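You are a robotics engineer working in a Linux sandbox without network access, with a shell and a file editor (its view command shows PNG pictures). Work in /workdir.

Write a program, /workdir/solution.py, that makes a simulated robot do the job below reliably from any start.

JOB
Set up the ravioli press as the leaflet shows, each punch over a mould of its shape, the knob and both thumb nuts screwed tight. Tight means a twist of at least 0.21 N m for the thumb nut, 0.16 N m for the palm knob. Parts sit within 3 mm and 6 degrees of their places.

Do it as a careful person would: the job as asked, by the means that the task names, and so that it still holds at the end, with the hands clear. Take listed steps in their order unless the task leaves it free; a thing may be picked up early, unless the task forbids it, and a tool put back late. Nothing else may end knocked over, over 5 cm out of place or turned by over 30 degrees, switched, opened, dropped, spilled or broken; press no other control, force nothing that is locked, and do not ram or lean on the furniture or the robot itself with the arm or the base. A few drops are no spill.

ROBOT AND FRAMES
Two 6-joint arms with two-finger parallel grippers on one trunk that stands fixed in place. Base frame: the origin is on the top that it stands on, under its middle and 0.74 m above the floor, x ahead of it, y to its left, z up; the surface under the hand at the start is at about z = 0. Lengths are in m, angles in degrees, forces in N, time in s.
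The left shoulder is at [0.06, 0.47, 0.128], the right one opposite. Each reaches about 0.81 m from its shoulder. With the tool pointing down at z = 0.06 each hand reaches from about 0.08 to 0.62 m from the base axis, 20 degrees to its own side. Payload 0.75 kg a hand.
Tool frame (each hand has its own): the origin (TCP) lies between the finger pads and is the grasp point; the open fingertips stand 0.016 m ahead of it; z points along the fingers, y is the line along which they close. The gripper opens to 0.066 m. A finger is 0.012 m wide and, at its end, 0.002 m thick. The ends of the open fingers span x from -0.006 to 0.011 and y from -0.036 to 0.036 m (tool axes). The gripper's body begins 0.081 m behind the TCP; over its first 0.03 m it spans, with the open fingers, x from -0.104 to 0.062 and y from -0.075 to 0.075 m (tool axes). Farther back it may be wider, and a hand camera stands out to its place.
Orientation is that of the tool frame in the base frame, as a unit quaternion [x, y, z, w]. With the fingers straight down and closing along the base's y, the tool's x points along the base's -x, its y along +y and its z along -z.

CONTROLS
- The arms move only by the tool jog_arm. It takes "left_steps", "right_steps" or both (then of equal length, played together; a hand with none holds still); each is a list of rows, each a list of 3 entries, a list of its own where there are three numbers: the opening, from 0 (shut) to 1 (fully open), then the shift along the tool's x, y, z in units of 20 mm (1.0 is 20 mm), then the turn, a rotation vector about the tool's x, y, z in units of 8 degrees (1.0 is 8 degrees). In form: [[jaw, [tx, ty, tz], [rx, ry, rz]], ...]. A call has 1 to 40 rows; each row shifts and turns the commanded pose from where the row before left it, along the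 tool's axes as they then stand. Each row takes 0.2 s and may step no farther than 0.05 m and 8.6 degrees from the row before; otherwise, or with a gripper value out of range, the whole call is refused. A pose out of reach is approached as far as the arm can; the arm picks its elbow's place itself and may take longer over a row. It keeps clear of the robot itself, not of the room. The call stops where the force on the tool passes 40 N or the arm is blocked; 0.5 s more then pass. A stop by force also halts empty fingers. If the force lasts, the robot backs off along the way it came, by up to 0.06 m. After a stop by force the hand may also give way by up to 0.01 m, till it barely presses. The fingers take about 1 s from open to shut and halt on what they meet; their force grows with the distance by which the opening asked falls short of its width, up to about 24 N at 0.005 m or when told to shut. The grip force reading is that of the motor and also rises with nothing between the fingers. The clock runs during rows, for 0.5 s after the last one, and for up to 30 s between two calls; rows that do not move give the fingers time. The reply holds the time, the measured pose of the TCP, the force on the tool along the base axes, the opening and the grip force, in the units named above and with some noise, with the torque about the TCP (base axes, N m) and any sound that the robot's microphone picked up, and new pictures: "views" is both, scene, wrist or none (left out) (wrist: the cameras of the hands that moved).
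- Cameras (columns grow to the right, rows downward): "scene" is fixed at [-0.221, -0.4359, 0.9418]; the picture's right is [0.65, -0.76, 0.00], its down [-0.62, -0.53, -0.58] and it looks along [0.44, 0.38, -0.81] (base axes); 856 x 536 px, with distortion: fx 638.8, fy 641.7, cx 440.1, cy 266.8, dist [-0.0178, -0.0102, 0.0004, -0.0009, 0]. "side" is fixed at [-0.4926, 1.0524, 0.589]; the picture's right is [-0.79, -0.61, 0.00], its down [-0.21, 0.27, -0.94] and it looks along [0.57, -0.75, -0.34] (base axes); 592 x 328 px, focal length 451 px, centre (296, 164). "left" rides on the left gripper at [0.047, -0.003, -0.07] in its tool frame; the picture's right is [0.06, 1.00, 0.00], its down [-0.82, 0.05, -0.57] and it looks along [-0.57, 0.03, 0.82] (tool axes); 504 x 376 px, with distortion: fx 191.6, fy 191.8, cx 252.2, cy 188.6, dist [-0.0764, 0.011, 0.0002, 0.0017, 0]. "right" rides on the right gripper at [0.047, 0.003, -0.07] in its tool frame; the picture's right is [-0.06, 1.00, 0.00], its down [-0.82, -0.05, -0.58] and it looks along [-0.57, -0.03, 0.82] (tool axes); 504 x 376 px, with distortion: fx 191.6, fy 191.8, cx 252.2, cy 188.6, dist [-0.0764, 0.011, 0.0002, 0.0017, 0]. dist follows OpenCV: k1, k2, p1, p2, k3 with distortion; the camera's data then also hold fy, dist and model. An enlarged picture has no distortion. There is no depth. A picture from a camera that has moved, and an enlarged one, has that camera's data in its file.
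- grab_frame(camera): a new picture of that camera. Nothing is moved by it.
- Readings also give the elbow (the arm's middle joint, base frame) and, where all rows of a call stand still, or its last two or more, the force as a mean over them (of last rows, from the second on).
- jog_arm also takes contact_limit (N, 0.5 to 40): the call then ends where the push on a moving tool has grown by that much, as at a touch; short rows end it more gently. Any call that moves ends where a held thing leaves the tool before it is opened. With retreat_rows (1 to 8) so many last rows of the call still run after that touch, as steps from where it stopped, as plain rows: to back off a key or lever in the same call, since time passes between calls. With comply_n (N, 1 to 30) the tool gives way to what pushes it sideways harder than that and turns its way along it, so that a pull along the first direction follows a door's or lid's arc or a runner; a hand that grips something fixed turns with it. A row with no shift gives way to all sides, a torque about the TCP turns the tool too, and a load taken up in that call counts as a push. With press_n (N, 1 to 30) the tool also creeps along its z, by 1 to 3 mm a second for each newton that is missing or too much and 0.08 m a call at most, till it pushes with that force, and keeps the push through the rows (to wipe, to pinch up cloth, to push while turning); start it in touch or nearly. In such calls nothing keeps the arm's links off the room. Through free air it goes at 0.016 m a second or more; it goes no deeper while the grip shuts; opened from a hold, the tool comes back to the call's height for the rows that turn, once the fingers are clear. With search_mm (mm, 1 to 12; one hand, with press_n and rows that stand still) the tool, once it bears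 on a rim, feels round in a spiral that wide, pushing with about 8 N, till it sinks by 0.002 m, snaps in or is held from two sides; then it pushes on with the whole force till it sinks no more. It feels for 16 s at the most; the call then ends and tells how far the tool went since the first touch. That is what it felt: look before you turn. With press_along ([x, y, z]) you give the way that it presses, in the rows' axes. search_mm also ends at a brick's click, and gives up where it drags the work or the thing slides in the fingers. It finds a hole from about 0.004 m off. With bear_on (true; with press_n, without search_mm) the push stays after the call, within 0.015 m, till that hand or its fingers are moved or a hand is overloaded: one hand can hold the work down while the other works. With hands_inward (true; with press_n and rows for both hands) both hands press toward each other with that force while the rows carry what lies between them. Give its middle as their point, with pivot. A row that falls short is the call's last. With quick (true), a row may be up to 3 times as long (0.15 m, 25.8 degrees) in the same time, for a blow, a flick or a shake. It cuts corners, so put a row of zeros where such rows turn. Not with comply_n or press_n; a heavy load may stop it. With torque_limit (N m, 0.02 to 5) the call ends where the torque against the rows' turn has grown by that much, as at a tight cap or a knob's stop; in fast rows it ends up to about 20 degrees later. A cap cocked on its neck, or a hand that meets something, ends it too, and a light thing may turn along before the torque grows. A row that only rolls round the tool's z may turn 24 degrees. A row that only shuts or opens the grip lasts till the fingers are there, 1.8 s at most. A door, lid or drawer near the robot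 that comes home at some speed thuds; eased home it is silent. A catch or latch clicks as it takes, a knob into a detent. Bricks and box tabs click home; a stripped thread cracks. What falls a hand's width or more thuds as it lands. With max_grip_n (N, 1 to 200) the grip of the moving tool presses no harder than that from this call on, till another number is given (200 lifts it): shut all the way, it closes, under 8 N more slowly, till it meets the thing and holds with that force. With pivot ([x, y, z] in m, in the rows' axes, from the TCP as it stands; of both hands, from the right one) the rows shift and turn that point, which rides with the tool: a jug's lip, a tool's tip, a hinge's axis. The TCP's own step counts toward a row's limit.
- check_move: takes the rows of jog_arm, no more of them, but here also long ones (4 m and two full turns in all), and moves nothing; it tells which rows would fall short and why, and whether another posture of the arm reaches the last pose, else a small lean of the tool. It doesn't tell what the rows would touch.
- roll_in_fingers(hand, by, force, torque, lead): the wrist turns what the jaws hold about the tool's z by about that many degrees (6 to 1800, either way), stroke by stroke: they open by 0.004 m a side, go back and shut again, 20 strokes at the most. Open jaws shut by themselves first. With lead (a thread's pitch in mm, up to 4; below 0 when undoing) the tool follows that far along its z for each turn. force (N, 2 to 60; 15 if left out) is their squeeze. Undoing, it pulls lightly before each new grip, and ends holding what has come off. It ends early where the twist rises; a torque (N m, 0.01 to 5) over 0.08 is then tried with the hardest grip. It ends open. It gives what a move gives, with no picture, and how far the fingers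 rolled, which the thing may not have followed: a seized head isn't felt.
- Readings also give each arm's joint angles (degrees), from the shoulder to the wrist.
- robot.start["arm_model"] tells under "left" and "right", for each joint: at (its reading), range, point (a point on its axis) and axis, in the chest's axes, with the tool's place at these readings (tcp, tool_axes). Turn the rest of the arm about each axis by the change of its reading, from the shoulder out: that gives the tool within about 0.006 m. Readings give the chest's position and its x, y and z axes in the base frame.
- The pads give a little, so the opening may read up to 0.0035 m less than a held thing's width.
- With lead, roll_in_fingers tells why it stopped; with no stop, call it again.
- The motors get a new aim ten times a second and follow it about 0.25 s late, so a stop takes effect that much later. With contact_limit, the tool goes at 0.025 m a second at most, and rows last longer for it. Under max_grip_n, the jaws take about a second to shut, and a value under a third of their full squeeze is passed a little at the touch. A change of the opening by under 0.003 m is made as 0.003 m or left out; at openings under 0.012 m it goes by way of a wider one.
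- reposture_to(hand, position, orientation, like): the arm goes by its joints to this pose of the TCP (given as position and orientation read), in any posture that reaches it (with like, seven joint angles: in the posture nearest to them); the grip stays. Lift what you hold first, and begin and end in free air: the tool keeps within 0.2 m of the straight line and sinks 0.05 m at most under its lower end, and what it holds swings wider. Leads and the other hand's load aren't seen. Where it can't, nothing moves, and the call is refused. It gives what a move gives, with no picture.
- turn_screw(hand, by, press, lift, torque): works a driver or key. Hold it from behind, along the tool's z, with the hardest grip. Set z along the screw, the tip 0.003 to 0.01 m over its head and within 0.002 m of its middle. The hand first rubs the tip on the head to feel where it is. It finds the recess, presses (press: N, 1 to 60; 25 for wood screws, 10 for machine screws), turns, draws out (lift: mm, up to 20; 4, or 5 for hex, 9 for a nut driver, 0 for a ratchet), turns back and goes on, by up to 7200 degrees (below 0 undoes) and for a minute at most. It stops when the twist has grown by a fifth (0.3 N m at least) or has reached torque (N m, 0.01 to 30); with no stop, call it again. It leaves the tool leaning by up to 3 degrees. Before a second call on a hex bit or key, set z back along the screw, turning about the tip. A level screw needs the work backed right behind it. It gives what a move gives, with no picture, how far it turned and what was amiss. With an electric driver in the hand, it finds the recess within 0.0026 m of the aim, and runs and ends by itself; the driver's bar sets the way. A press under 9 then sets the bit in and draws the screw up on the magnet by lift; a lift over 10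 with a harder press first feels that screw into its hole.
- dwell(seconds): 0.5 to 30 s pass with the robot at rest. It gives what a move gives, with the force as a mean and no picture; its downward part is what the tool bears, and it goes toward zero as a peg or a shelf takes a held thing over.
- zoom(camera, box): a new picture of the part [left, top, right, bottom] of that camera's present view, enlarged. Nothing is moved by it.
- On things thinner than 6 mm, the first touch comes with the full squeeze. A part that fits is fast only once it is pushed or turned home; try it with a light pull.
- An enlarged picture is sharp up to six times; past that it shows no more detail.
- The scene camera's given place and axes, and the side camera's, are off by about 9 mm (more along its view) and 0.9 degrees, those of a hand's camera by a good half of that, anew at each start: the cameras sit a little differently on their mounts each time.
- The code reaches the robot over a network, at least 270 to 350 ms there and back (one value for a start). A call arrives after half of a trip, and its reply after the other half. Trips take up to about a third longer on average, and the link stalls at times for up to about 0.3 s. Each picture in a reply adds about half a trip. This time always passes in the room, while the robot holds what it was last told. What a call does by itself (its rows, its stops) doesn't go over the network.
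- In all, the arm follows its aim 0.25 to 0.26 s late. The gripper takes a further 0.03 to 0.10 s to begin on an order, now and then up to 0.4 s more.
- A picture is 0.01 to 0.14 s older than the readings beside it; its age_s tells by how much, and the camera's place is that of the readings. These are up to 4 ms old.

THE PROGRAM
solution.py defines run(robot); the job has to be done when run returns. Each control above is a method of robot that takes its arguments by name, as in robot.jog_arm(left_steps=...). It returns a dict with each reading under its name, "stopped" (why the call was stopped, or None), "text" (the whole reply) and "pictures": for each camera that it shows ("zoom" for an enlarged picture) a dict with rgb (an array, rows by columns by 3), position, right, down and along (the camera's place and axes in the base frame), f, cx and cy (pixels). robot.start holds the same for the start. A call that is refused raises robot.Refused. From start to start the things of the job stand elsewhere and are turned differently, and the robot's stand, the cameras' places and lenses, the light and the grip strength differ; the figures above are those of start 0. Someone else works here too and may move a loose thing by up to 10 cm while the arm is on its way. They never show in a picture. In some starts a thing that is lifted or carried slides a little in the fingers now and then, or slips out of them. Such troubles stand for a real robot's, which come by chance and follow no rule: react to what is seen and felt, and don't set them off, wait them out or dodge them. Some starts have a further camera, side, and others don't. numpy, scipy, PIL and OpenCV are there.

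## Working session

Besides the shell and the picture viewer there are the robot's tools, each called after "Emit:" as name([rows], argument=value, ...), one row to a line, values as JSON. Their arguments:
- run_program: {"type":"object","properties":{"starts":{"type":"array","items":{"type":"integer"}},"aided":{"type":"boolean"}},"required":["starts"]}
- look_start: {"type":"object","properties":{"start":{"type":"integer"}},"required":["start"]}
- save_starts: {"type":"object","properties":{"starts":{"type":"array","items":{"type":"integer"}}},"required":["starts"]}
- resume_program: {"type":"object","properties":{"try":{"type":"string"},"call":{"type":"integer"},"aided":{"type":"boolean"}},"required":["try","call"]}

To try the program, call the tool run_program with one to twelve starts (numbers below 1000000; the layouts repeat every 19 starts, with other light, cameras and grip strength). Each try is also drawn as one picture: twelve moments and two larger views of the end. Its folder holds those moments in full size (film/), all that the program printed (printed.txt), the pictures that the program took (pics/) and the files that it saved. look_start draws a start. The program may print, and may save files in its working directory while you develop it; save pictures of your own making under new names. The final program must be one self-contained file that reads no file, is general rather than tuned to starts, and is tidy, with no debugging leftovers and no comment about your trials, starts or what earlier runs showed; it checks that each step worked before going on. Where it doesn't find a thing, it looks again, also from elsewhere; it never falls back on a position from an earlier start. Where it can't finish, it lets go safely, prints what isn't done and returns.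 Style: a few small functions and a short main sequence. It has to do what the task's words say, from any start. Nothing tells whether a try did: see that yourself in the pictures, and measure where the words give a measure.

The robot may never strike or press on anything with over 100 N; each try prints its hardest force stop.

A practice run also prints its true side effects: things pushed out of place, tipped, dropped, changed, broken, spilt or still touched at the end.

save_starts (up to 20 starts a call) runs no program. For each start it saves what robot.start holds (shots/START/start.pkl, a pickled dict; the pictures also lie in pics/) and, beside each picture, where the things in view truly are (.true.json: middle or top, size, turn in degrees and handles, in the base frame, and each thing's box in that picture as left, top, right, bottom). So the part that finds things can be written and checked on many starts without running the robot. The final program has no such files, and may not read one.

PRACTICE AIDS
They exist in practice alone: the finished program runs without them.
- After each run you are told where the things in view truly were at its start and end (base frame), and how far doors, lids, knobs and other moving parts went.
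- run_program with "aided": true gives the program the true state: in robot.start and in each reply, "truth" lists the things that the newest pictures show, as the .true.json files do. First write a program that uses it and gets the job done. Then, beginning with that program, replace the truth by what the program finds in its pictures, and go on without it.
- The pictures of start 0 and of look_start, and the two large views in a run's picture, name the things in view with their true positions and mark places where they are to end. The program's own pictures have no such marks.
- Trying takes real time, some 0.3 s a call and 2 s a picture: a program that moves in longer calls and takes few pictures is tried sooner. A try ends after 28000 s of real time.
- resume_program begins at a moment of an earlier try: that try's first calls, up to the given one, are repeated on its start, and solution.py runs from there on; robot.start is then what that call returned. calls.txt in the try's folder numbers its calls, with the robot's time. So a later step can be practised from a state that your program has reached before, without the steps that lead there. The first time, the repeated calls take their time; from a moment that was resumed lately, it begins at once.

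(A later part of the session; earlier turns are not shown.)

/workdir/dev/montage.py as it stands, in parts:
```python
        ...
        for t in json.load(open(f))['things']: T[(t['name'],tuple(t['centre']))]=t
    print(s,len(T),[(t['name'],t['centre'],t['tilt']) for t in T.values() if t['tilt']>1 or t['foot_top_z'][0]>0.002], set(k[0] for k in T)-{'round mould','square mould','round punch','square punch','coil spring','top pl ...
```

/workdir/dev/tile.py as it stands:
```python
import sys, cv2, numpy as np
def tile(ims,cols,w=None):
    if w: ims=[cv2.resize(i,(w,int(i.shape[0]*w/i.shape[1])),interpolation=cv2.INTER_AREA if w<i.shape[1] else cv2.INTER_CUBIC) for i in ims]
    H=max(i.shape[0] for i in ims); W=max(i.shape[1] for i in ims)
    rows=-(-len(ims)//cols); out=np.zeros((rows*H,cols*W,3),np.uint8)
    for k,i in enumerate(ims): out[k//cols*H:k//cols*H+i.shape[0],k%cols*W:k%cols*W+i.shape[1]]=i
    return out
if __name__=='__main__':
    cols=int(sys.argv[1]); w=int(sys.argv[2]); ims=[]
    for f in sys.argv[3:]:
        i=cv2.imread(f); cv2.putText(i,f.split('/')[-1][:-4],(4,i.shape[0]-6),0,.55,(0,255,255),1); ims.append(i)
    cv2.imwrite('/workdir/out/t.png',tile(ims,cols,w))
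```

View /workdir/out/t.png

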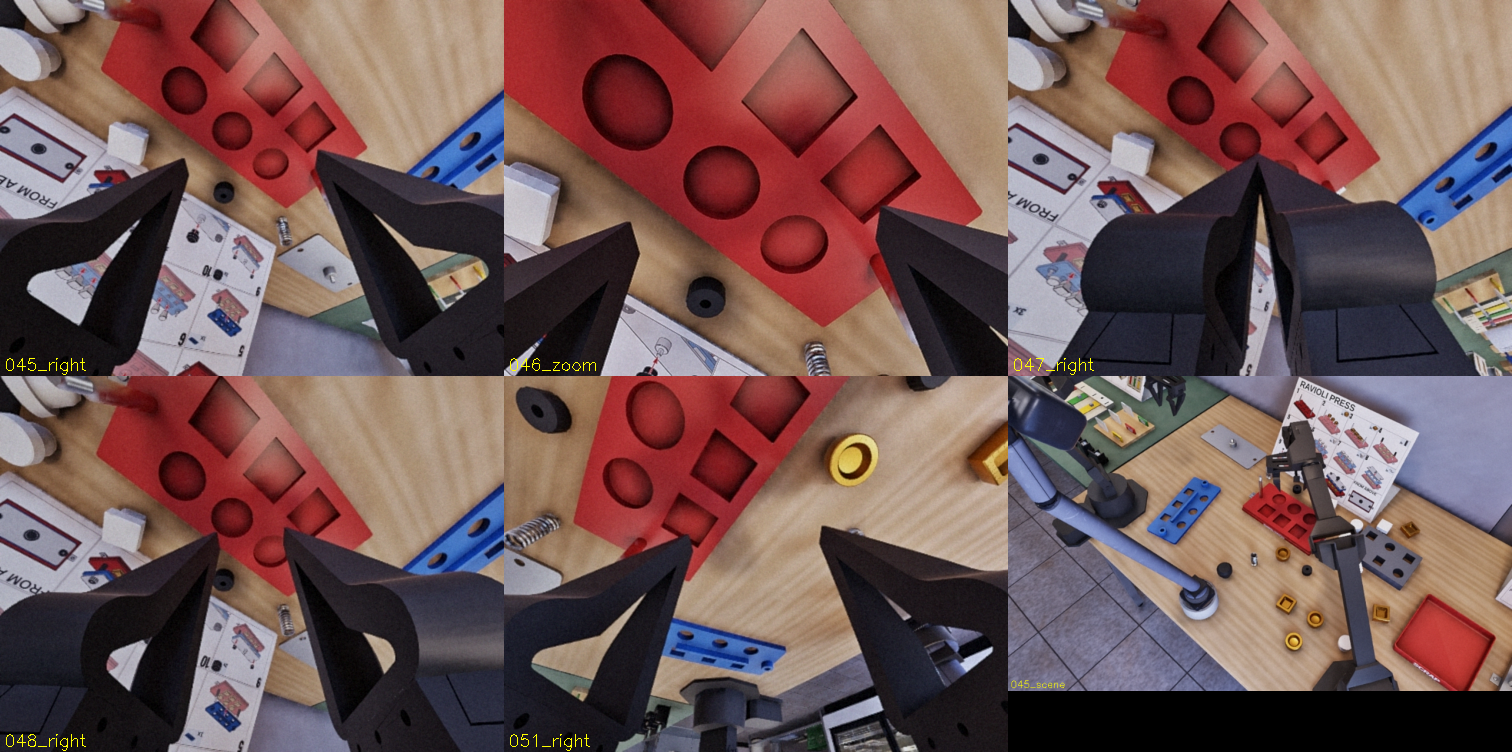

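```bash
cd /workdir; cat > dev/lib.py <<'EOF'
import numpy as np, pickle, os, time, cv2
from scipy.spatial.transform import Rotation as Rot
np.set_printoptions(suppress=True,linewidth=200,precision=4)
def rot(v): return cv2.Rodrigues(np.asarray(v,float))[0]
def rotvec(R): return Rot.from_matrix(R).as_rotvec()
def frame(R=np.eye(3),p=(0,0,0)):
    T=np.eye(4); T[:3,:3]=R; T[:3,3]=p; return T
inv=np.linalg.inv
def tf(T,P): return np.asarray(P)@T[:3,:3].T+T[:3,3]
def pose(r,h): return frame(Rot.from_quat(r[h+'_orientation']).as_matrix(),r[h+'_position'])
def Rz(a): return rot([0,0,np.radians(a)])
def Ry(a): return rot([0,np.radians(a),0])
def Rx(a): return rot([np.radians(a),0,0])
def down(x,y,z,yaw=0,lean=0,side=0):
    # lean>0: fingers point outward along heading yaw
    return frame(Rz(yaw)@Ry(-lean)@Rx(side)@np.diag([-1.,1,-1]),(x,y,z))
L1,L2,L3=0.30594,0.3,0.1997
def shoulder(h): return np.array([.06,.47 if h=='left' else -.47,.128])
def fk(h,q):
    # q in rad: azimuth, shoulder pitch from vertical, elbow bend, forearm roll, wrist pitch, tool roll
    R=rot([0,0,q[0]])@rot([0,q[1],0]); p=shoulder(h)+R[:,2]*L1
    R=R@rot([0,q[2],0]); p=p+R[:,2]*L2
    R=R@rot([0,0,q[3]])@rot([0,q[4],0])@rot([0,0,q[5]])
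    return frame(R,p+R[:,2]*L3)
def ik(h,T):
    w=T[:3,3]-L3*T[:3,2]-shoulder(h); d=np.linalg.norm(w)
    e=np.arccos(np.clip((d*d-L1*L1-L2*L2)/(2*L1*L2),-1,1))
    a=np.arctan2(w[1],w[0]); s=np.arctan2(np.hypot(*w[:2]),w[2])-np.arctan2(L2*np.sin(e),L1+L2*np.cos(e))
    M=(rot([0,0,a])@rot([0,s+e,0])).T@T[:3,:3]
    return np.array([a,s,e,np.arctan2(M[1,2],M[0,2]),np.arccos(M[2,2]),np.arctan2(M[2,1],-M[2,0])])
def wristdist(h,T): return np.linalg.norm(T[:3,3]-L3*T[:3,2]-shoulder(h))
def rows(A,B,jaw,step=0.03,deg=8):
    rv=rotvec(A[:3,:3].T@B[:3,:3]); d=B[:3,3]-A[:3,3]
    n=max(1,int(np.ceil(max(np.linalg.norm(d)/step,np.degrees(np.linalg.norm(rv))/deg))))
    R=A[:3,:3].copy(); out=[]
    for i in range(n):
        out.append([jaw,list(R.T@d/n/0.02),list(np.degrees(rv)/n/8)]); R=R@rot(rv/n)
    return out
def still(jaw,n): return [[jaw,[0,0,0],[0,0,0]]]*n
def err(T,M):
    return np.round((M[:3,3]-T[:3,3])*1000,1), np.round(np.degrees(rotvec(M[:3,:3]@T[:3,:3].T)),2)
class Cam:
    def __init__(s,p):
        s.rgb=p['rgb']; s.f=np.array([p['f'],p.get('fy',p['f'])]); s.c=np.array([p['cx'],p['cy']])
        s.dist=np.array(p.get('dist',np.zeros(5)),float)
        U,_,V=np.linalg.svd(np.array([p['right'],p['down'],p['along']]).T)
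        s.T=frame(U@V,p['position']); s.T0=s.T.copy()
    def pix(s,Q):
        x,y=Q[...,0]/Q[...,2],Q[...,1]/Q[...,2]; k1,k2,p1,p2,k3=s.dist; r=x*x+y*y; g=1+r*(k1+r*(k2+r*k3))
        return np.stack([x*g+2*p1*x*y+p2*(r+2*x*x),y*g+p1*(r+2*y*y)+2*p2*x*y],-1)*s.f+s.c
    def project(s,P,T=None): return s.pix(tf(inv(s.T if T is None else T),P))
    def norm(s,uv):
        K=np.array([[s.f[0],0,s.c[0]],[0,s.f[1],s.c[1]],[0,0,1]])
        n=cv2.undistortPointsIter(np.asarray(uv,float).reshape(-1,1,2),K,s.dist,None,None,(3,40,1e-6)).reshape(-1,2)
        return np.c_[n,np.ones(len(n))]
    def ground(s,uv,z):
        d=s.norm(uv)@s.T[:3,:3].T; return s.T[:3,3]+d*((z-s.T[2,3])/d[:,2])[:,None]
def loadpic(f):
    import json
    p=json.load(open(f[:-4]+'.json')); p['rgb']=cv2.imread(f)[:,:,::-1].copy(); return Cam(p)
EOF
python - <<'EOF'
import sys; sys.path.insert(0,'/workdir/dev')
from lib import *
L=pickle.load(open('runs/003_start0/log.pkl','rb'))
for k in (0,4,5,38,43):
    r=L[k][2]
    for h in ('left','right'):
        T=pose(r,h); q=ik(h,T); print(h,np.degrees(q).round(1),r[h+'_joint angles'],np.abs(fk(h,q)-T).max().round(6),wristdist(h,T))
        if h in r['pictures']: print(inv(T)@Cam(r['pictures'][h]).T)
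import glob,json
for s in range(19):
    d=pickle.load(open(f'shots/{s}/start.pkl','rb'))
    p=d['pictures']['right']; print(s,p['f'],p['fy'],p['cx'],p['cy'],p['dist'],(inv(pose(d,'right'))@Cam(p).T)[:3,3])
EOF
```

```text
left [-60.3  29.2  43.5  -0.  108.  -60.4] [60.3, 18.0, 0.0, 54.6, 0.0, 108.1, 60.3] 0.0 0.56282769010869
[[ 0.0581 -0.8171 -0.5736  0.0467]
 [ 0.9983  0.0474  0.0336 -0.0024]
 [-0.0003 -0.5746  0.8185 -0.0691]
 [ 0.      0.      0.      1.    ]]
right [-0.1  8.  73.   0.1 99.8 -0.2] [-0.1, -3.2, 0.0, 84.1, 0.1, 99.9, -0.2] 0.0 0.48718356352505
[[-0.061  -0.8171 -0.5732  0.0494]
 [ 0.9981 -0.0493 -0.0359  0.0032]
 [ 0.0011 -0.5744  0.8186 -0.0703]
 [ 0.      0.      0.      1.    ]]
left [-16.1  -7.6  88.8  -0.5  99.4 -16.2] [16.1, -18.8, 0.0, 100.0, 0.5, 99.5, 16.1] 0.0 0.43286369526261914
right [-0.2  8.  73.   0.2 99.8 -0.2] [-0.2, -3.2, 0.0, 84.1, 0.2, 99.9, -0.2] 0.0 0.4871834335126417
left [-15.9  -7.7  88.9  -0.5  99.4 -16. ] [15.9, -18.9, 0.0, 100.1, 0.6, 99.5, 16.0] 0.0 0.43253909740937246
right [50.9 34.7 51.3 -0.5 94.   6.2] [50.9, 23.6, 0.0, 62.4, -0.5, 94.2, 6.2] 0.0 0.5462492657558312
left [-15.9  -7.7  88.9  -0.5  99.4 -16.1] [15.9, -18.9, 0.0, 100.1, 0.6, 99.5, 16.0] 0.0 0.4325218323022213
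right [ 55.3  64.9   7.2  -0.7 108.4  10.1] [55.3, 54.1, 0.0, 17.6, -0.7, 108.9, 10.0] 0.0 0.6047336543765777
[[-0.0604 -0.817  -0.5735  0.0495]
 [ 0.9982 -0.0494 -0.0347  0.0034]
 [ 0.     -0.5745  0.8185 -0.07  ]
 [ 0.      0.      0.      1.    ]]
left [-15.9  -7.7  88.9  -0.5  99.4 -16. ] [15.9, -18.9, 0.0, 100.1, 0.6, 99.5, 16.0] 0.0 0.432522901609766
right [ 61.5  53.7  32.2  -1.1  96.5 -69.2] [61.5, 42.5, 0.0, 43.3, -1.1, 96.5, -69.3] 0.0 0.5821696526706442
[[-0.0597 -0.8164 -0.5744  0.0499]
 [ 0.9982 -0.0494 -0.0335  0.0035]
 [-0.001  -0.5754  0.8179 -0.0698]
 [ 0.      0.      0.      1.    ]]
0 191.6 191.8 252.2 188.6 [-0.0764  0.011   0.0002  0.0017  0.    ] [ 0.0494  0.0032 -0.0703]
1 191.6 191.8 252.2 188.6 [-0.0764  0.011   0.0002  0.0017  0.    ] [ 0.0495  0.0035 -0.07  ]
2 191.6 191.8 252.2 188.6 [-0.0764  0.011   0.0002  0.0017  0.    ] [ 0.0496  0.0032 -0.0696]
3 191.6 191.8 252.2 188.6 [-0.0764  0.011   0.0002  0.0017  0.    ] [ 0.0496  0.0034 -0.0697]
4 191.6 191.8 252.2 188.6 [-0.0764  0.011   0.0002  0.0017  0.    ] [ 0.0474  0.0034 -0.0672]
5 191.6 191.8 252.2 188.6 [-0.0764  0.011   0.0002  0.0017  0.    ] [ 0.0495  0.0037 -0.0699]
6 191.6 191.8 252.2 188.6 [-0.0764  0.011   0.0002  0.0017  0.    ] [ 0.0495  0.0035 -0.0699]
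7 191.6 191.8 252.2 188.6 [-0.0764  0.011   0.0002  0.0017  0.    ] [ 0.0494  0.0034 -0.0697]
8 191.6 191.8 252.2 188.6 [-0.0764  0.011   0.0002  0.0017  0.    ] [ 0.0497  0.0034 -0.07  ]
9 191.6 191.8 252.2 188.6 [-0.0764  0.011   0.0002  0.0017  0.    ] [ 0.0481  0.0032 -0.0684]
10 191.6 191.8 252.2 188.6 [-0.0764  0.011   0.0002  0.0017  0.    ] [ 0.0494  0.0035 -0.0698]
11 191.6 191.8 252.2 188.6 [-0.0764  0.011   0.0002  0.0017  0.    ] [ 0.0495  0.0035 -0.0701]
12 191.6 191.8 252.2 188.6 [-0.0764  0.011   0.0002  0.0017  0.    ] [ 0.0497  0.0037 -0.0698]
13 191.6 191.8 252.2 188.6 [-0.0764  0.011   0.0002  0.0017  0.    ] [ 0.0494  0.0036 -0.0698]
14 191.6 191.8 252.2 188.6 [-0.0764  0.011   0.0002  0.0017  0.    ] [ 0.0497  0.0035 -0.0698]
15 191.6 191.8 252.2 188.6 [-0.0764  0.011   0.0002  0.0017  0.    ] [ 0.0498  0.0036 -0.0697]
16 191.6 191.8 252.2 188.6 [-0.0764  0.011   0.0002  0.0017  0.    ] [ 0.0493  0.0033 -0.0699]
17 191.6 191.8 252.2 188.6 [-0.0764  0.011   0.0002  0.0017  0.    ] [ 0.0496  0.0035 -0.07  ]
18 191.6 191.8 252.2 188.6 [-0.0764  0.011   0.0002  0.0017  0.    ] [ 0.0496  0.0037 -0.0698]
```

```bash
cd /workdir; cat > dev/truth.py <<'EOF'
import glob,json
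def truth(s):
    T={}
    for f in glob.glob(f'/workdir/shots/{s}/pics/*.true.json'):
        for t in json.load(open(f))['things']: T[(t['name'],tuple(t['centre']))]=t
    return list(T.values())
EOF
python - <<'EOF'
import sys; sys.path.insert(0,'/workdir/dev')
from lib import *
from truth import truth
S=set()
im=np.full((900,1400,3),255,np.uint8)
def px(p): return (int(700-p[1]*1100),int(800-p[0]*1100))
col={'round mould':(0,160,220),'square mould':(0,100,180),'round punch':(120,120,120),'square punch':(0,0,0),'coil spring':(0,160,0),'top plate':(200,0,200),'punch carrier':(255,0,0)}
for s in range(19):
    for t in truth(s):
        S.add((t['name'],tuple(t['size'])))
        c=t['centre']
        cv2.circle(im,px(c),5,col[t['name']],-1); cv2.putText(im,str(s),px(c),0,.4,col[t['name']])
        if t['name'] in('top plate','punch carrier'):
            print(s,t['name'],c,t['yaw'],end='; ' if t['name']=='punch carrier' else '\n')
            d=Rz(t['yaw'])@[.128,0,0]; cv2.line(im,px(c-d),px(c+d),col[t['name']])
for y in(-.47,.47):
    cv2.circle(im,px((.06,y)),int(.589*1100),(0,0,255)); cv2.circle(im,px((.06,y)),int(.1*1100),(0,0,255))
for x in np.arange(0,.71,.1): cv2.line(im,px((x,-.6)),px((x,.6)),(220,220,220))
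for y in np.arange(-.6,.61,.1): cv2.line(im,px((0,y)),px((.7,y)),(220,220,220))
print(S); cv2.imwrite('out/t.png',im)
EOF
```

```text
0 punch carrier [0.194, 0.277, 0.011] -168.0; 0 top plate [0.514, 0.37, 0.019] 88.0
1 punch carrier [0.308, 0.425, 0.011] 95.0; 1 top plate [0.554, 0.499, 0.019] -38.0
2 punch carrier [0.19, 0.274, 0.011] -100.0; 2 top plate [0.457, 0.317, 0.019] -89.0
3 punch carrier [0.145, 0.297, 0.011] 13.0; 3 top plate [0.449, 0.411, 0.019] 91.0
4 punch carrier [0.232, 0.343, 0.011] 62.0; 4 top plate [0.574, 0.422, 0.019] 167.0
5 punch carrier [0.292, 0.401, 0.011] 92.0; 5 top plate [0.546, 0.442, 0.019] -5.0
6 punch carrier [0.313, 0.422, 0.011] -90.0; 6 top plate [0.555, 0.492, 0.019] -29.0
7 punch carrier [0.356, 0.326, 0.011] -82.0; 7 top plate [0.511, 0.381, 0.019] 95.0
8 punch carrier [0.149, 0.234, 0.011] 133.0; 8 top plate [0.53, 0.326, 0.019] -157.0
9 punch carrier [0.27, 0.352, 0.011] 96.0; 9 top plate [0.456, 0.294, 0.019] -88.0
10 punch carrier [0.263, 0.501, 0.011] -97.0; 10 top plate [0.455, 0.436, 0.019] -94.0
11 punch carrier [0.258, 0.453, 0.011] -96.0; 11 top plate [0.479, 0.503, 0.019] -171.0
12 punch carrier [0.163, 0.295, 0.011] 1.0; 12 top plate [0.532, 0.318, 0.019] -171.0
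13 punch carrier [0.247, 0.384, 0.011] 64.0; 13 top plate [0.531, 0.403, 0.019] 174.0
14 punch carrier [0.222, 0.285, 0.011] -28.0; 14 top plate [0.44, 0.307, 0.019] -86.0
15 punch carrier [0.212, 0.29, 0.011] -105.0; 15 top plate [0.454, 0.356, 0.019] -90.0
16 punch carrier [0.149, 0.293, 0.011] -174.0; 16 top plate [0.451, 0.299, 0.019] -94.0
17 punch carrier [0.167, 0.324, 0.011] -166.0; 17 top plate [0.45, 0.291, 0.019] -87.0
18 punch carrier [0.238, 0.363, 0.011] -119.0; 18 top plate [0.56, 0.398, 0.019] -47.0
{('top plate', (0.256, 0.104, 0.037)), ('square mould', (0.042, 0.042, 0.02)), ('round punch', (0.038, 0.038, 0.038)), ('round mould', (0.044, 0.044, 0.02)), ('square punch', (0.036, 0.036, 0.038)), ('coil spring', (0.019, 0.019, 0.05)), ('punch carrier', (0.256, 0.112, 0.022))}
```

View /workdir/out/t.png

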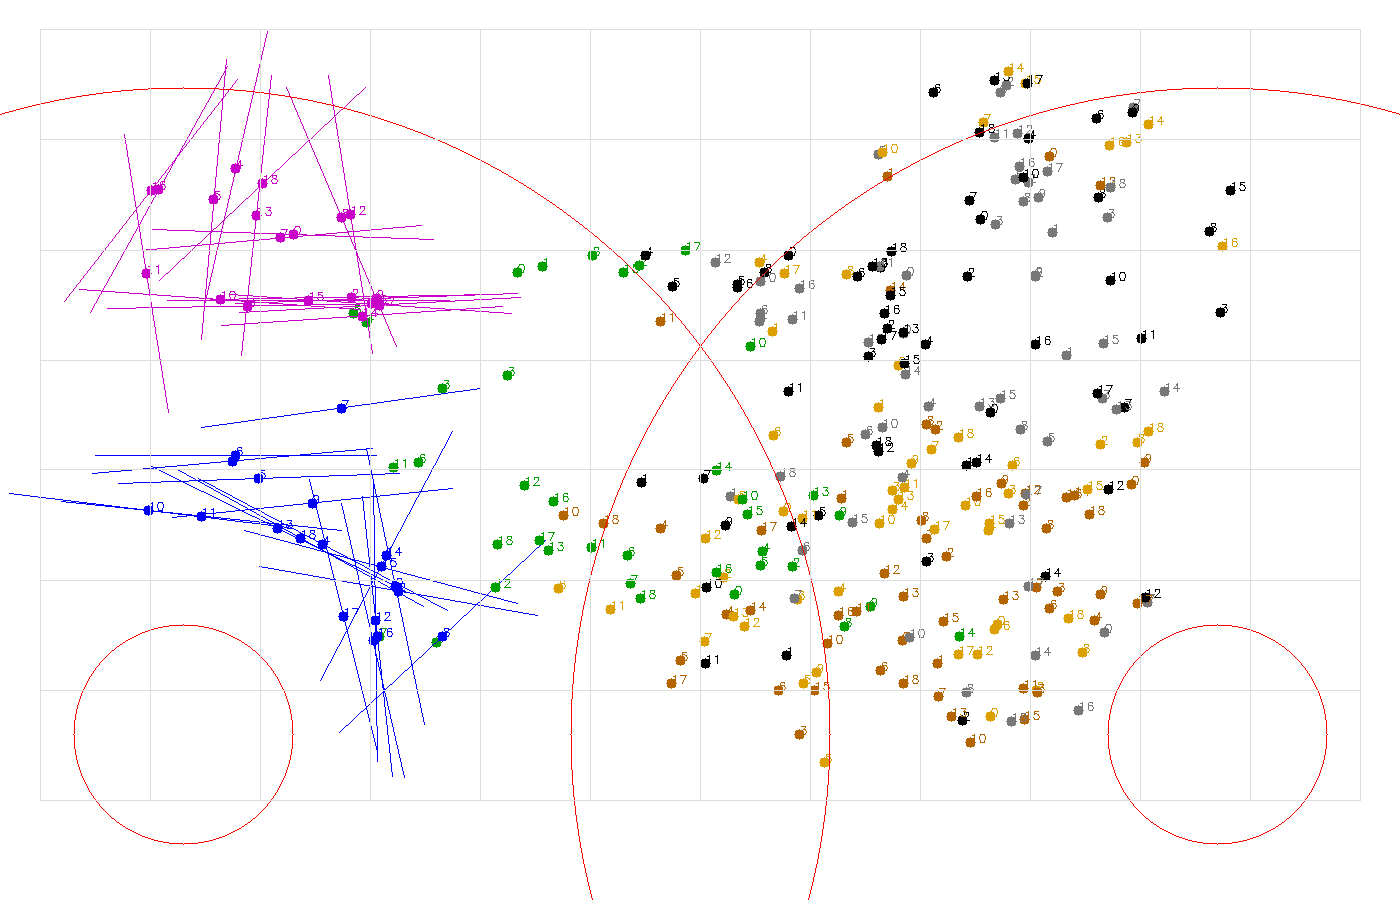

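Emit:
save_starts(starts=[19,20,23,36,38,39,42,55])

```text
shots/19: start.pkl, pics/000_scene.true.json, pics/000_right.true.json, pics/000_left.true.json, pics/000_side.true.json
shots/20: start.pkl, pics/000_scene.true.json, pics/000_right.true.json, pics/000_left.true.json, pics/000_side.true.json
shots/23: start.pkl, pics/000_scene.true.json, pics/000_right.true.json, pics/000_left.true.json, pics/000_side.true.json
shots/36: start.pkl, pics/000_scene.true.json, pics/000_right.true.json, pics/000_left.true.json, pics/000_side.true.json
shots/38: start.pkl, pics/000_scene.true.json, pics/000_right.true.json, pics/000_left.true.json, pics/000_side.true.json
shots/39: start.pkl, pics/000_scene.true.json, pics/000_right.true.json, pics/000_left.true.json, pics/000_side.true.json
shots/42: start.pkl, pics/000_scene.true.json, pics/000_right.true.json, pics/000_left.true.json, pics/000_side.true.json
shots/55: start.pkl, pics/000_scene.true.json, pics/000_right.true.json, pics/000_left.true.json, pics/000_side.true.json
```

```bash
cd /workdir; python - <<'EOF'
import sys; sys.path.insert(0,'/workdir/dev')
from lib import *
from truth import truth
for s in (0,19,38,1,20,39,4,23,42,17,36,55):
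    T=sorted(truth(s),key=lambda t:(t['name'],t['centre']))
    d=pickle.load(open(f'shots/{s}/start.pkl','rb'))
    print(s,list(d['pictures']),d['pictures']['scene']['position'],d['left_position'],[(t['centre'],t['yaw']) for t in T[:3]],[(t['centre'],t['yaw'],t['tilt']) for t in T if t['tilt']])
EOF
cat > solution.py <<'EOF'
import sys; sys.path.insert(0,'/workdir/dev')
from lib import *
LOG=[]
def run(robot):
    cmd={h:pose(robot.start,h) for h in ('left','right')}
    def go(h,T,jaw=1,views='none',**k):
        assert wristdist(h,T)<.602,(T,wristdist(h,T))
        r=robot.jog_arm(**{h+'_steps':rows(cmd[h],T,jaw,**k)+still(jaw,4)},views=views); cmd[h]=T
        print(h,np.round(T[:3,3],3),*err(T,pose(r,h)),r['stopped'],'reach' in r['text'])
        r.pop('truth',None)
        LOG.append((h,T,r))
        return r
    def zoom(c,box):
        r=robot.zoom(camera=c,box=box); LOG.append(('zoom '+c,None,r))
    go('left',down(.3,.45,.28),views='wrist')
    rng=np.random.default_rng(1)
    for h,s in(('right',1),('left',-1)):
        go(h,down(.33,-.2*s,.24,30*s,10))
        for (x,y,z,yaw,lean,side) in [(.33,-.05,.17,0,10,0),(.36,-.04,.15,45,10,0),(.36,-.08,.17,90,10,0),(.39,.03,.14,55,25,0),(.30,-.1,.2,45,10,0),(.28,-.03,.1,0,25,0),(.3,-.13,.14,55,30,0),(.33,-.1,.15,0,10,20),(.42,-.1,.17,110,10,0),(.34,-.02,.22,20,15,10)]:
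            go(h,down(x,y*s,z,yaw*s,lean,side*s),views='wrist')
            zoom(h,[112,0,392,209])
        go(h,down(.3,-.3*s,.22,0,0))
        go(h,down(.25,-.3*s,.12,0,0),views='wrist')
        for j in(1,.75,.5,.25,0):
            go(h,cmd[h],jaw=j,views='wrist'); zoom(h,[162,100,342,234])
        go(h,down(.3,-.45*s,.28),views='wrist')
    pickle.dump(LOG,open('log.pkl','wb'))
EOF
```

```text
0 ['scene', 'right', 'left', 'side'] [-0.221  -0.4359  0.9418] [0.2748, 0.0937, 0.2847] [([0.187, -0.031, 0.025], 147.0), ([0.48, 0.166, 0.025], 175.0), ([0.194, 0.277, 0.011], -168.0)] [([0.424, -0.185, 0.016], -11.0, 74)]
19 ['scene', 'right', 'left', 'side'] [-0.1322 -0.4643  0.9758] [0.3393, 0.1027, 0.2624] [([0.187, -0.031, 0.025], 147.0), ([0.48, 0.166, 0.025], 175.0), ([0.194, 0.277, 0.011], -168.0)] [([0.424, -0.185, 0.016], -11.0, 74)]
38 ['scene', 'right', 'left', 'side'] [-0.2348 -0.5527  0.8449] [0.2849, 0.0558, 0.262] [([0.187, -0.031, 0.025], 147.0), ([0.48, 0.166, 0.025], 175.0), ([0.194, 0.277, 0.011], -168.0)] [([0.424, -0.185, 0.016], -11.0, 74)]
1 ['scene', 'right', 'left', 'side'] [-0.2277  0.6879  1.2996] [0.3415, 0.2421, 0.2635] [([0.143, 0.24, 0.025], -32.0), ([0.485, 0.143, 0.025], 134.0), ([0.308, 0.425, 0.011], 95.0)] [([0.404, -0.333, 0.016], -63.0, 74)]
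20 ['scene', 'right', 'left', 'side'] [ 0.4783 -0.8568  1.0975] [0.3058, 0.1793, 0.2931] [([0.143, 0.24, 0.025], -32.0), ([0.485, 0.142, 0.025], 134.0), ([0.308, 0.425, 0.011], 95.0)] [([0.404, -0.333, 0.016], -63.0, 74)]
39 ['scene', 'right', 'left', 'side'] [0.232  0.993  0.6865] [0.2967, 0.1937, 0.2635] [([0.143, 0.24, 0.025], -32.0), ([0.485, 0.142, 0.025], 134.0), ([0.308, 0.425, 0.011], 95.0)] [([0.404, -0.333, 0.016], -63.0, 74)]
4 ['scene', 'right', 'left', 'side'] [ 0.6005 -0.7537  1.1899] [0.3071, 0.1776, 0.2633] [([0.226, -0.057, 0.025], 26.0), ([0.434, 0.303, 0.025], 81.0), ([0.232, 0.343, 0.011], 62.0)] [([0.435, -0.054, 0.016], 84.0, 74)]
23 ['scene', 'right', 'left', 'side'] [-0.1944  0.7548  1.1861] [0.3188, 0.1562, 0.2627] [([0.226, -0.057, 0.025], 26.0), ([0.434, 0.303, 0.025], 81.0), ([0.232, 0.343, 0.011], 62.0)] [([0.435, -0.054, 0.016], 84.0, 74)]
42 ['scene', 'right', 'left', 'side'] [ 0.5448 -0.9618  0.9903] [0.3213, 0.1504, 0.2628] [([0.226, -0.057, 0.025], 26.0), ([0.434, 0.303, 0.025], 81.0), ([0.232, 0.343, 0.011], 62.0)] [([0.435, -0.054, 0.016], 84.0, 74)]
17 ['scene', 'right', 'left', 'side'] [ 0.5383 -0.7927  0.7473] [0.2857, 0.0519, 0.2623] [([0.236, 0.146, 0.025], -48.0), ([0.5, 0.013, 0.025], -178.0), ([0.167, 0.324, 0.011], -166.0)] [([0.37, -0.361, 0.02], 1.0, 5)]
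36 ['scene', 'right', 'left', 'side'] [-0.2303  1.0459  1.4592] [0.2871, 0.0445, 0.2624] [([0.236, 0.146, 0.025], -48.0), ([0.5, 0.013, 0.025], -178.0), ([0.167, 0.324, 0.011], -166.0)] [([0.37, -0.361, 0.02], 1.0, 5)]
55 ['scene', 'right', 'left', 'side'] [-0.1087  0.7216  0.7553] [0.3961, 0.4696, 0.2601] [([0.236, 0.146, 0.025], -48.0), ([0.5, 0.013, 0.025], -178.0), ([0.167, 0.324, 0.011], -166.0)] [([0.37, -0.361, 0.02], 1.0, 5)]
```

Emit:
run_program(starts=[0,12,3])

```text
start 0: the program ran to its end; ended at 131 s after 69 calls; force stops 0; side effects: none; picture: runs/005_start0/film.png
truly, at the start (base frame, m): round mould middle [0.262, -0.076, 0.01], turned -132.0 degrees; round punch middle [0.477, -0.188, 0.019], turned -117.0 degrees; round mould middle [0.076, -0.264, 0.01], turned -51.0 degrees; round punch middle [0.424, -0.185, 0.016], turned -11.0 degrees; round mould middle [0.16, -0.27, 0.01], turned 100.0 degrees; round punch middle [0.152, -0.368, 0.019], turned -117.0 degrees; square mould middle [0.145, -0.184, 0.01], turned 97.0 degrees; square punch middle [0.495, -0.08, 0.019], turned -165.0 degrees; square mould middle [0.585, -0.318, 0.01], turned -22.0 degrees; square punch middle [0.528, -0.255, 0.019], turned 3.0 degrees; square mould middle [0.287, -0.392, 0.01], turned 119.0 degrees; square punch middle [0.352, -0.264, 0.019], turned 42.0 degrees; punch carrier middle [0.194, 0.277, 0.011], turned -168.0 degrees; top plate middle [0.514, 0.37, 0.019], turned 88.0 degrees; coil spring middle [0.48, 0.166, 0.025], turned 175.0 degrees; coil spring middle [0.187, -0.031, 0.025], turned 147.0 degrees
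truly, at the end (base frame, m): round mould middle [0.262, -0.076, 0.01], turned -132.0 degrees; round punch middle [0.477, -0.188, 0.019], turned -117.0 degrees; round mould middle [0.076, -0.264, 0.01], turned -51.0 degrees; round punch middle [0.424, -0.185, 0.016], turned -11.0 degrees; round mould middle [0.16, -0.27, 0.01], turned 100.0 degrees; round punch middle [0.152, -0.368, 0.019], turned -117.0 degrees; square mould middle [0.145, -0.184, 0.01], turned 97.0 degrees; square punch middle [0.495, -0.08, 0.019], turned -165.0 degrees; square mould middle [0.585, -0.318, 0.01], turned -22.0 degrees; square punch middle [0.528, -0.255, 0.019], turned 3.0 degrees; square mould middle [0.287, -0.392, 0.01], turned 119.0 degrees; square punch middle [0.352, -0.264, 0.019], turned 42.0 degrees; punch carrier middle [0.194, 0.277, 0.011], turned -168.0 degrees; top plate middle [0.514, 0.37, 0.019], turned 88.0 degrees; coil spring middle [0.48, 0.166, 0.025], turned 175.0 degrees; coil spring middle [0.187, -0.031, 0.025], turned 147.0 degrees

right [ 0.36 -0.08  0.17] [  3.2   1.4 -14.5] [-1.48  0.26 -0.14] None False
right [0.39 0.03 0.14] [ 0.7 -5.3 -4.5] [-1.14  0.04  0.3 ] None False
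right [ 0.3 -0.1  0.2] [  1.8   2.8 -13.5] [-1.55  0.05 -0.04] None False
right [ 0.28 -0.03  0.1 ] [ 2.3 -4.7 -2.5] [-0.61 -0.54  0.1 ] None False
right [ 0.3  -0.13  0.14] [ 0.7  0.5 -8.8] [-1.66  0.12  0.23] None False
right [ 0.33 -0.1   0.15] [-1.2 -1.5 -2.5] [-0.71 -0.69  0.39] None False
right [ 0.42 -0.1   0.17] [-0.9  0.3 -0.9] [-0.57 -0.2  -0.22] None False
right [ 0.34 -0.02  0.22] [  1.4   1.3 -20.5] [-2.19  0.38  0.31] None False
right [ 0.3  -0.3   0.22] [ 2.4  1.4 -3.8] [-0.8  -0.23  0.34] None False
right [ 0.25 -0.3   0.12] [ 2.5 -0.8 -2.8] [-0.92 -0.11  0.11] None False
right [ 0.25 -0.3   0.12] [ 2.5 -0.8 -2.8] [-0.92 -0.11  0.11] None False
right [ 0.25 -0.3   0.12] [ 2.5 -0.8 -2.7] [-0.92 -0.11  0.11] None False
right [ 0.25 -0.3   0.12] [ 2.5 -0.8 -2.7] [-0.92 -0.11  0.11] None False
right [ 0.25 -0.3   0.12] [ 2.5 -0.8 -2.7] [-0.92 -0.11  0.11] None False
right [ 0.25 -0.3   0.12] [ 2.5 -0.8 -2.7] [-0.92 -0.11  0.11] None False
right [ 0.3  -0.45  0.28] [-4.5  0.   3.5] [-0.23 -0.57  0.  ] None False
left [0.33 0.2  0.24] [-0.9  5.6  0.4] [-0.11  0.3   0.2 ] None False
left [0.33 0.05 0.17] [0.  1.9 3.5] [-0.32  0.02 -0.26] None False
left [0.36 0.04 0.15] [-2.2  1.4  3.7] [-0.02 -0.18 -0.09] None False
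left [0.36 0.08 0.17] [  0.9  -1.4 -11.5] [0.84 0.74 0.1 ] None False
left [ 0.39 -0.03  0.14] [-0.4  2.7  3.2] [ 0.28 -0.05 -0.24] None False
left [0.3 0.1 0.2] [ 2.2 -2.1 -6.6] [ 0.67  0.29 -0.03] None False
left [0.28 0.03 0.1 ] [0.1 1.6 3. ] [-0.26 -0.18 -0.41] None False
left [0.3  0.13 0.14] [-0.7 -3.8 -6.6] [0.93 0.41 0.07] None False
left [0.33 0.1  0.15] [-2.3  1.9  2.6] [-0.08 -0.32 -0.4 ] None False
left [0.42 0.1  0.17] [-2.   0.5  2.3] [-0.39 -0.05 -0.02] None False
left [0.34 0.02 0.22] [  1.1   0.7 -15.8] [ 1.35  1.04 -0.11] None False
left [0.3  0.3  0.22] [ 2.7 -3.1 -3.8] [-0.46  0.46 -0.23] None False
left [0.25 0.3  0.12] [ 1.5 -1.4 -3.9] [-0.23  0.57 -0.11] None False
left [0.25 0.3  0.12] [ 1.5 -1.4 -3.9] [-0.23  0.57 -0.11] None False
left [0.25 0.3  0.12] [ 1.8 -1.1 -3.9] [0.   0.46 0.  ] None False
left [0.25 0.3  0.12] [ 1.6 -1.3 -3.9] [0.   0.46 0.  ] None False
left [0.25 0.3  0.12] [ 1.4 -1.5 -3.9] [0.11 0.46 0.11] None False
left [0.25 0.3  0.12] [ 1.3 -1.6 -3.9] [0.11 0.46 0.  ] None False
left [0.3  0.45 0.28] [-3.   1.3 -3.8] [-0.92 -0.34 -0.11] None False

start 12: the program ran to its end; ended at 135 s after 69 calls; force stops 0; side effects: none; picture: runs/005_start12/film.png
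truly, at the start (base frame, m): round mould middle [0.238, -0.005, 0.01], turned 130.0 degrees; round punch middle [0.416, -0.153, 0.019], turned -131.0 degrees; round mould middle [0.158, -0.04, 0.01], turned -175.0 degrees; round punch middle [0.489, -0.014, 0.019], turned 179.0 degrees; round mould middle [0.132, -0.252, 0.01], turned 102.0 degrees; round punch middle [0.606, -0.289, 0.019], turned 127.0 degrees; square mould middle [0.206, -0.168, 0.01], turned 176.0 degrees; square punch middle [0.317, -0.162, 0.019], turned -46.0 degrees; square mould middle [0.279, -0.296, 0.01], turned 93.0 degrees; square punch middle [0.184, -0.405, 0.019], turned -88.0 degrees; square mould middle [0.559, -0.364, 0.01], turned -78.0 degrees; square punch middle [0.282, -0.371, 0.019], turned -24.0 degrees; punch carrier middle [0.163, 0.295, 0.011], turned 1.0 degrees; top plate middle [0.532, 0.318, 0.019], turned -171.0 degrees; coil spring middle [0.193, 0.186, 0.025], turned 158.0 degrees; coil spring middle [0.286, 0.16, 0.025], turned 123.0 degrees
truly, at the end (base frame, m): round mould middle [0.238, -0.005, 0.01], turned 130.0 degrees; round punch middle [0.416, -0.153, 0.019], turned -131.0 degrees; round mould middle [0.158, -0.04, 0.01], turned -175.0 degrees; round punch middle [0.489, -0.014, 0.019], turned 179.0 degrees; round punch middle [0.606, -0.289, 0.019], turned 127.0 degrees; square mould middle [0.206, -0.168, 0.01], turned 176.0 degrees; square punch middle [0.317, -0.162, 0.019], turned -46.0 degrees; square mould middle [0.279, -0.296, 0.01], turned 93.0 degrees; square punch middle [0.184, -0.405, 0.019], turned -88.0 degrees; square mould middle [0.559, -0.364, 0.01], turned -78.0 degrees; square punch middle [0.282, -0.371, 0.019], turned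 -24.0 degrees; punch carrier middle [0.163, 0.295, 0.011], turned 1.0 degrees; top plate middle [0.532, 0.318, 0.019], turned -171.0 degrees; coil spring middle [0.193, 0.186, 0.025], turned 158.0 degrees; coil spring middle [0.286, 0.16, 0.025], turned 123.0 degrees; thumb nut middle [0.484, -0.084, 0.008], turned -19.0 degrees
lse
right [ 0.36 -0.08  0.17] [  1.8   1.4 -15.3] [-1.64  0.4   0.04] None False
right [0.39 0.03 0.14] [-0.7 -4.9 -3.6] [-1.14  0.04  0.3 ] None False
right [ 0.3 -0.1  0.2] [  4.4   2.9 -13.7] [-1.47  0.07  0.33] None False
right [ 0.28 -0.03  0.1 ] [ 2.3 -3.6 -4.7] [-0.63 -0.54  0.21] None False
right [ 0.3  -0.13  0.14] [ 2.1  0.  -9.2] [-1.4   0.29 -0.06] None False
right [ 0.33 -0.1   0.15] [-1.6 -2.3 -1.9] [-0.61 -0.59  0.53] None False
right [ 0.42 -0.1   0.17] [-2.  -0.1 -1.5] [-0.31 -0.27  0.18] None False
right [ 0.34 -0.02  0.22] [  1.4   0.1 -19.9] [-2.28  0.25  0.28] None False
right [ 0.3  -0.3   0.22] [ 3.   2.6 -4.9] [-0.34 -0.11  0.  ] None False
right [ 0.25 -0.3   0.12] [ 2.8 -0.3 -2.6] [-0.69  0.23  0.  ] None False
right [ 0.25 -0.3   0.12] [ 2.8 -0.3 -2.6] [-0.69  0.23  0.  ] None False
right [ 0.25 -0.3   0.12] [ 2.7 -0.2 -2.6] [-0.8   0.11 -0.11] None False
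right [ 0.25 -0.3   0.12] [ 2.6 -0.1 -2.6] [-0.92  0.   -0.11] None False
right [ 0.25 -0.3   0.12] [ 2.6  0.  -2.6] [-1.03 -0.11 -0.23] None False
right [ 0.25 -0.3   0.12] [ 2.4  0.2 -2.6] [-0.92  0.    0.23] None False
right [ 0.3  -0.45  0.28] [-2.5 -2.7 -2.3] [-0.11 -0.34  0.  ] None False
left [0.33 0.2  0.24] [-2.5  5.2  2.4] [-0.34  0.36  0.3 ] None False
left [0.33 0.05 0.17] [-0.3  2.2  3.7] [-0.67  0.02 -0.29] None False
left [0.36 0.04 0.15] [-1.8  2.1  3.3] [-0.2   0.03  0.14] None False
left [0.36 0.08 0.17] [  0.8  -1.1 -10. ] [0.67 0.57 0.03] None False
left [ 0.39 -0.03  0.14] [-1.2  4.2  3.7] [-0.15  0.2  -0.08] None False
left [0.3 0.1 0.2] [ 2.9 -2.9 -5.9] [ 0.31  0.3  -0.2 ] None False
left [0.28 0.03 0.1 ] [0.5 3.2 5.6] [-0.7  -0.18 -0.04] None False
left [0.3  0.13 0.14] [-0.1  0.7 -3.2] [0.3  0.46 0.01] None False
left [0.33 0.1  0.15] [-2.8  2.8  3.6] [-0.34 -0.17 -0.22] None False
left [0.42 0.1  0.17] [-2.6  1.5  3.8] [-0.67  0.19  0.22] None False
left [0.34 0.02 0.22] [  1.    1.1 -13.6] [ 0.97  0.87 -0.14] None False
left [0.3  0.3  0.22] [ 2.  -0.1 -2.2] [-0.69  0.11  0.  ] None False
left [0.25 0.3  0.12] [2.6 1.8 0.4] [-0.46  0.23 -0.11] None False
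left [0.25 0.3  0.12] [2.6 1.8 0.4] [-0.46  0.23 -0.11] None False
left [0.25 0.3  0.12] [2.3 1.4 0.4] [-0.46  0.23 -0.23] None False
left [0.25 0.3  0.12] [2.3 1.5 0.4] [-0.46  0.23 -0.23] None False
left [0.25 0.3  0.12] [2.2 1.5 0.3] [-0.46  0.23 -0.23] None False
left [0.25 0.3  0.12] [2.3 1.5 0.3] [-0.46  0.23 -0.23] None False
left [0.3  0.45 0.28] [-0.7  4.  -3. ] [-1.15  0.    0.23] None False

start 3: the program ran to its end; ended at 127 s after 69 calls; force stops 0; side effects: none; picture: runs/005_start3/film.png
truly, at the start (base frame, m): round mould middle [0.281, -0.175, 0.01], turned 157.0 degrees; round punch middle [0.365, -0.366, 0.021], turned 113.0 degrees; round mould middle [0.182, -0.089, 0.01], turned 119.0 degrees; round punch middle [0.523, -0.269, 0.019], turned 53.0 degrees; round mould middle [0.279, -0.28, 0.01], turned 52.0 degrees; round punch middle [0.53, -0.37, 0.019], turned -120.0 degrees; square mould middle [0.06, -0.09, 0.01], turned 98.0 degrees; square punch middle [0.217, -0.206, 0.019], turned 83.0 degrees; square mould middle [0.19, -0.325, 0.01], turned 123.0 degrees; square punch middle [0.443, -0.473, 0.019], turned 59.0 degrees; square mould middle [0.098, -0.307, 0.01], turned 175.0 degrees; square punch middle [0.403, -0.153, 0.019], turned 118.0 degrees; punch carrier middle [0.145, 0.297, 0.011], turned 13.0 degrees; top plate middle [0.449, 0.411, 0.019], turned 91.0 degrees; coil spring middle [0.386, 0.175, 0.025], turned 136.0 degrees; coil spring middle [0.374, 0.234, 0.025], turned -151.0 degrees
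truly, at the end (base frame, m): round mould middle [0.281, -0.175, 0.01], turned 157.0 degrees; round punch middle [0.365, -0.366, 0.021], turned 113.0 degrees; round mould middle [0.182, -0.089, 0.01], turned 119.0 degrees; round punch middle [0.523, -0.269, 0.019], turned 53.0 degrees; round mould middle [0.279, -0.28, 0.01], turned 52.0 degrees; round punch middle [0.53, -0.37, 0.019], turned -120.0 degrees; square mould middle [0.06, -0.09, 0.01], turned 98.0 degrees; square punch middle [0.217, -0.206, 0.019], turned 83.0 degrees; square mould middle [0.19, -0.325, 0.01], turned 123.0 degrees; square punch middle [0.443, -0.473, 0.019], turned 59.0 degrees; square mould middle [0.098, -0.307, 0.01], turned 175.0 degrees; square punch middle [0.403, -0.153, 0.019], turned 118.0 degrees; punch carrier middle [0.145, 0.297, 0.011], turned 13.0 degrees; top plate middle [0.449, 0.411, 0.019], turned 91.0 degrees; coil spring middle [0.386, 0.175, 0.025], turned 136.0 degrees; coil spring middle [0.374, 0.234, 0.025], turned -151.0 degrees
0.36 -0.08  0.17] [  1.7   2.8 -13.7] [-1.57  0.17 -0.07] None False
right [0.39 0.03 0.14] [ 0.8 -3.4 -2.3] [-0.76 -0.24 -0.17] None False
right [ 0.3 -0.1  0.2] [  3.3   1.9 -11.3] [-1.43 -0.04  0.33] None False
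right [ 0.28 -0.03  0.1 ] [ 1.5 -3.1 -1.7] [-0.41 -0.41  0.26] None False
right [ 0.3  -0.13  0.14] [ 0.3  0.4 -7.4] [-1.22  0.1   0.08] None False
right [ 0.33 -0.1   0.15] [-1.5 -1.7  0. ] [-0.48 -0.55  0.31] None False
right [ 0.42 -0.1   0.17] [-1.1 -0.3  0.1] [-0.22 -0.33  0.08] None False
right [ 0.34 -0.02  0.22] [  1.3   0.  -19. ] [-2.01  0.79  0.13] None False
right [ 0.3  -0.3   0.22] [ 2.7  2.5 -3.5] [-0.34 -0.11  0.23] None False
right [ 0.25 -0.3   0.12] [ 2.2 -1.5 -2.2] [-0.46  0.23  0.34] None False
right [ 0.25 -0.3   0.12] [ 2.2 -1.5 -2.2] [-0.46  0.23  0.34] None False
right [ 0.25 -0.3   0.12] [ 1.2 -0.9 -1.8] [-0.46  0.11  0.23] None False
right [ 0.25 -0.3   0.12] [ 1.4 -1.1 -1.8] [-0.57  0.    0.23] None False
right [ 0.25 -0.3   0.12] [ 1.5 -1.2 -2.1] [-0.57 -0.11  0.23] None False
right [ 0.25 -0.3   0.12] [ 1.3 -1.8 -1.9] [-0.57  0.11  0.23] None False
right [ 0.3  -0.45  0.28] [-2.3 -0.7  0.4] [ 0.   -0.34  0.  ] None False
left [0.33 0.2  0.24] [-2.8  4.1 -1.6] [ 0.67 -0.27  0.4 ] None False
left [0.33 0.05 0.17] [ 0.6  3.  -3.8] [ 0.45 -0.44  0.15] None False
left [0.36 0.04 0.15] [-1.7  2.6 -2.3] [ 1.01 -0.35  0.14] None False
left [0.36 0.08 0.17] [  1.3  -2.2 -16.9] [2.05 0.49 0.04] None False
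left [ 0.39 -0.03  0.14] [ 0.1  3.1 -3.3] [ 0.99 -0.39 -0.03] None False
left [0.3 0.1 0.2] [  2.7  -1.8 -13.9] [ 1.47 -0.18 -0.1 ] None False
left [0.28 0.03 0.1 ] [ 0.9  3.7 -3.7] [ 0.75 -0.65 -0.19] None False
left [0.3  0.13 0.14] [ -0.4   0.3 -10.5] [ 1.87 -0.02 -0.33] None False
left [0.33 0.1  0.15] [-2.6  2.4 -2.1] [ 0.61 -0.71 -0.51] None False
left [0.42 0.1  0.17] [-2.1  0.  -1.5] [ 0.66 -0.17 -0.27] None False
left [0.34 0.02 0.22] [  0.8   0.4 -18.9] [ 2.1   0.51 -0.33] None False
left [0.3  0.3  0.22] [ 2.8 -1.5 -4.1] [ 0.69  0.11 -0.34] None False
left [0.25 0.3  0.12] [ 1.8  1.6 -3.4] [0.92 0.23 0.  ] None False
left [0.25 0.3  0.12] [ 1.8  1.6 -3.4] [0.92 0.23 0.  ] None False
left [0.25 0.3  0.12] [ 1.9  1.6 -3.4] [0.92 0.23 0.  ] None False
left [0.25 0.3  0.12] [ 2.1  1.7 -3.4] [0.92 0.11 0.  ] None False
left [0.25 0.3  0.12] [ 2.2  1.8 -3.4] [0.92 0.11 0.  ] None False
left [0.25 0.3  0.12] [ 1.6  1.3 -3.3] [1.03 0.   0.11] None False
left [0.3  0.45 0.28] [-3.2  0.9 -1. ] [ 0.11 -0.46 -0.11] None False
```

```bash
cd /workdir; ls runs
```

```text
002_start0
003_start0
005_start0
005_start12
005_start3
```

```bash
cd /workdir; d=runs/005_start0; ls $d/pics | grep png | tr '\n' ' '; python dev/tile.py 4 480 $(ls $d/pics/*.png | sed -n 6,25p)
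```

```text
000_left.png 000_right.png 000_scene.png 000_side.png 001_left.png 004_right.png 005_zoom.png 006_right.png 008_zoom.png 009_right.png 010_zoom.png 011_right.png 013_zoom.png 014_right.png 015_zoom.png 016_right.png 018_zoom.png 019_right.png 020_zoom.png 021_right.png 023_zoom.png 024_right.png 026_zoom.png 027_right.png 028_zoom.png 031_right.png 033_right.png 034_zoom.png 035_right.png 036_zoom.png 038_right.png 039_zoom.png 040_right.png 041_zoom.png 043_right.png 044_zoom.png 045_right.png 048_left.png 050_zoom.png 051_left.png 052_zoom.png 053_left.png 055_zoom.png 056_left.png 057_zoom.png 058_left.png 060_zoom.png 061_left.png 062_zoom.png 063_left.png 065_zoom.png 066_left.png 067_zoom.png 068_left.png 070_zoom.png 071_left.png 072_zoom.png 075_left.png 076_left.png 077_zoom.png 078_left.png 080_zoom.png 081_left.png 082_zoom.png 083_left.png 084_zoom.png 085_left.png 087_zoom.png 088_left.png 
```

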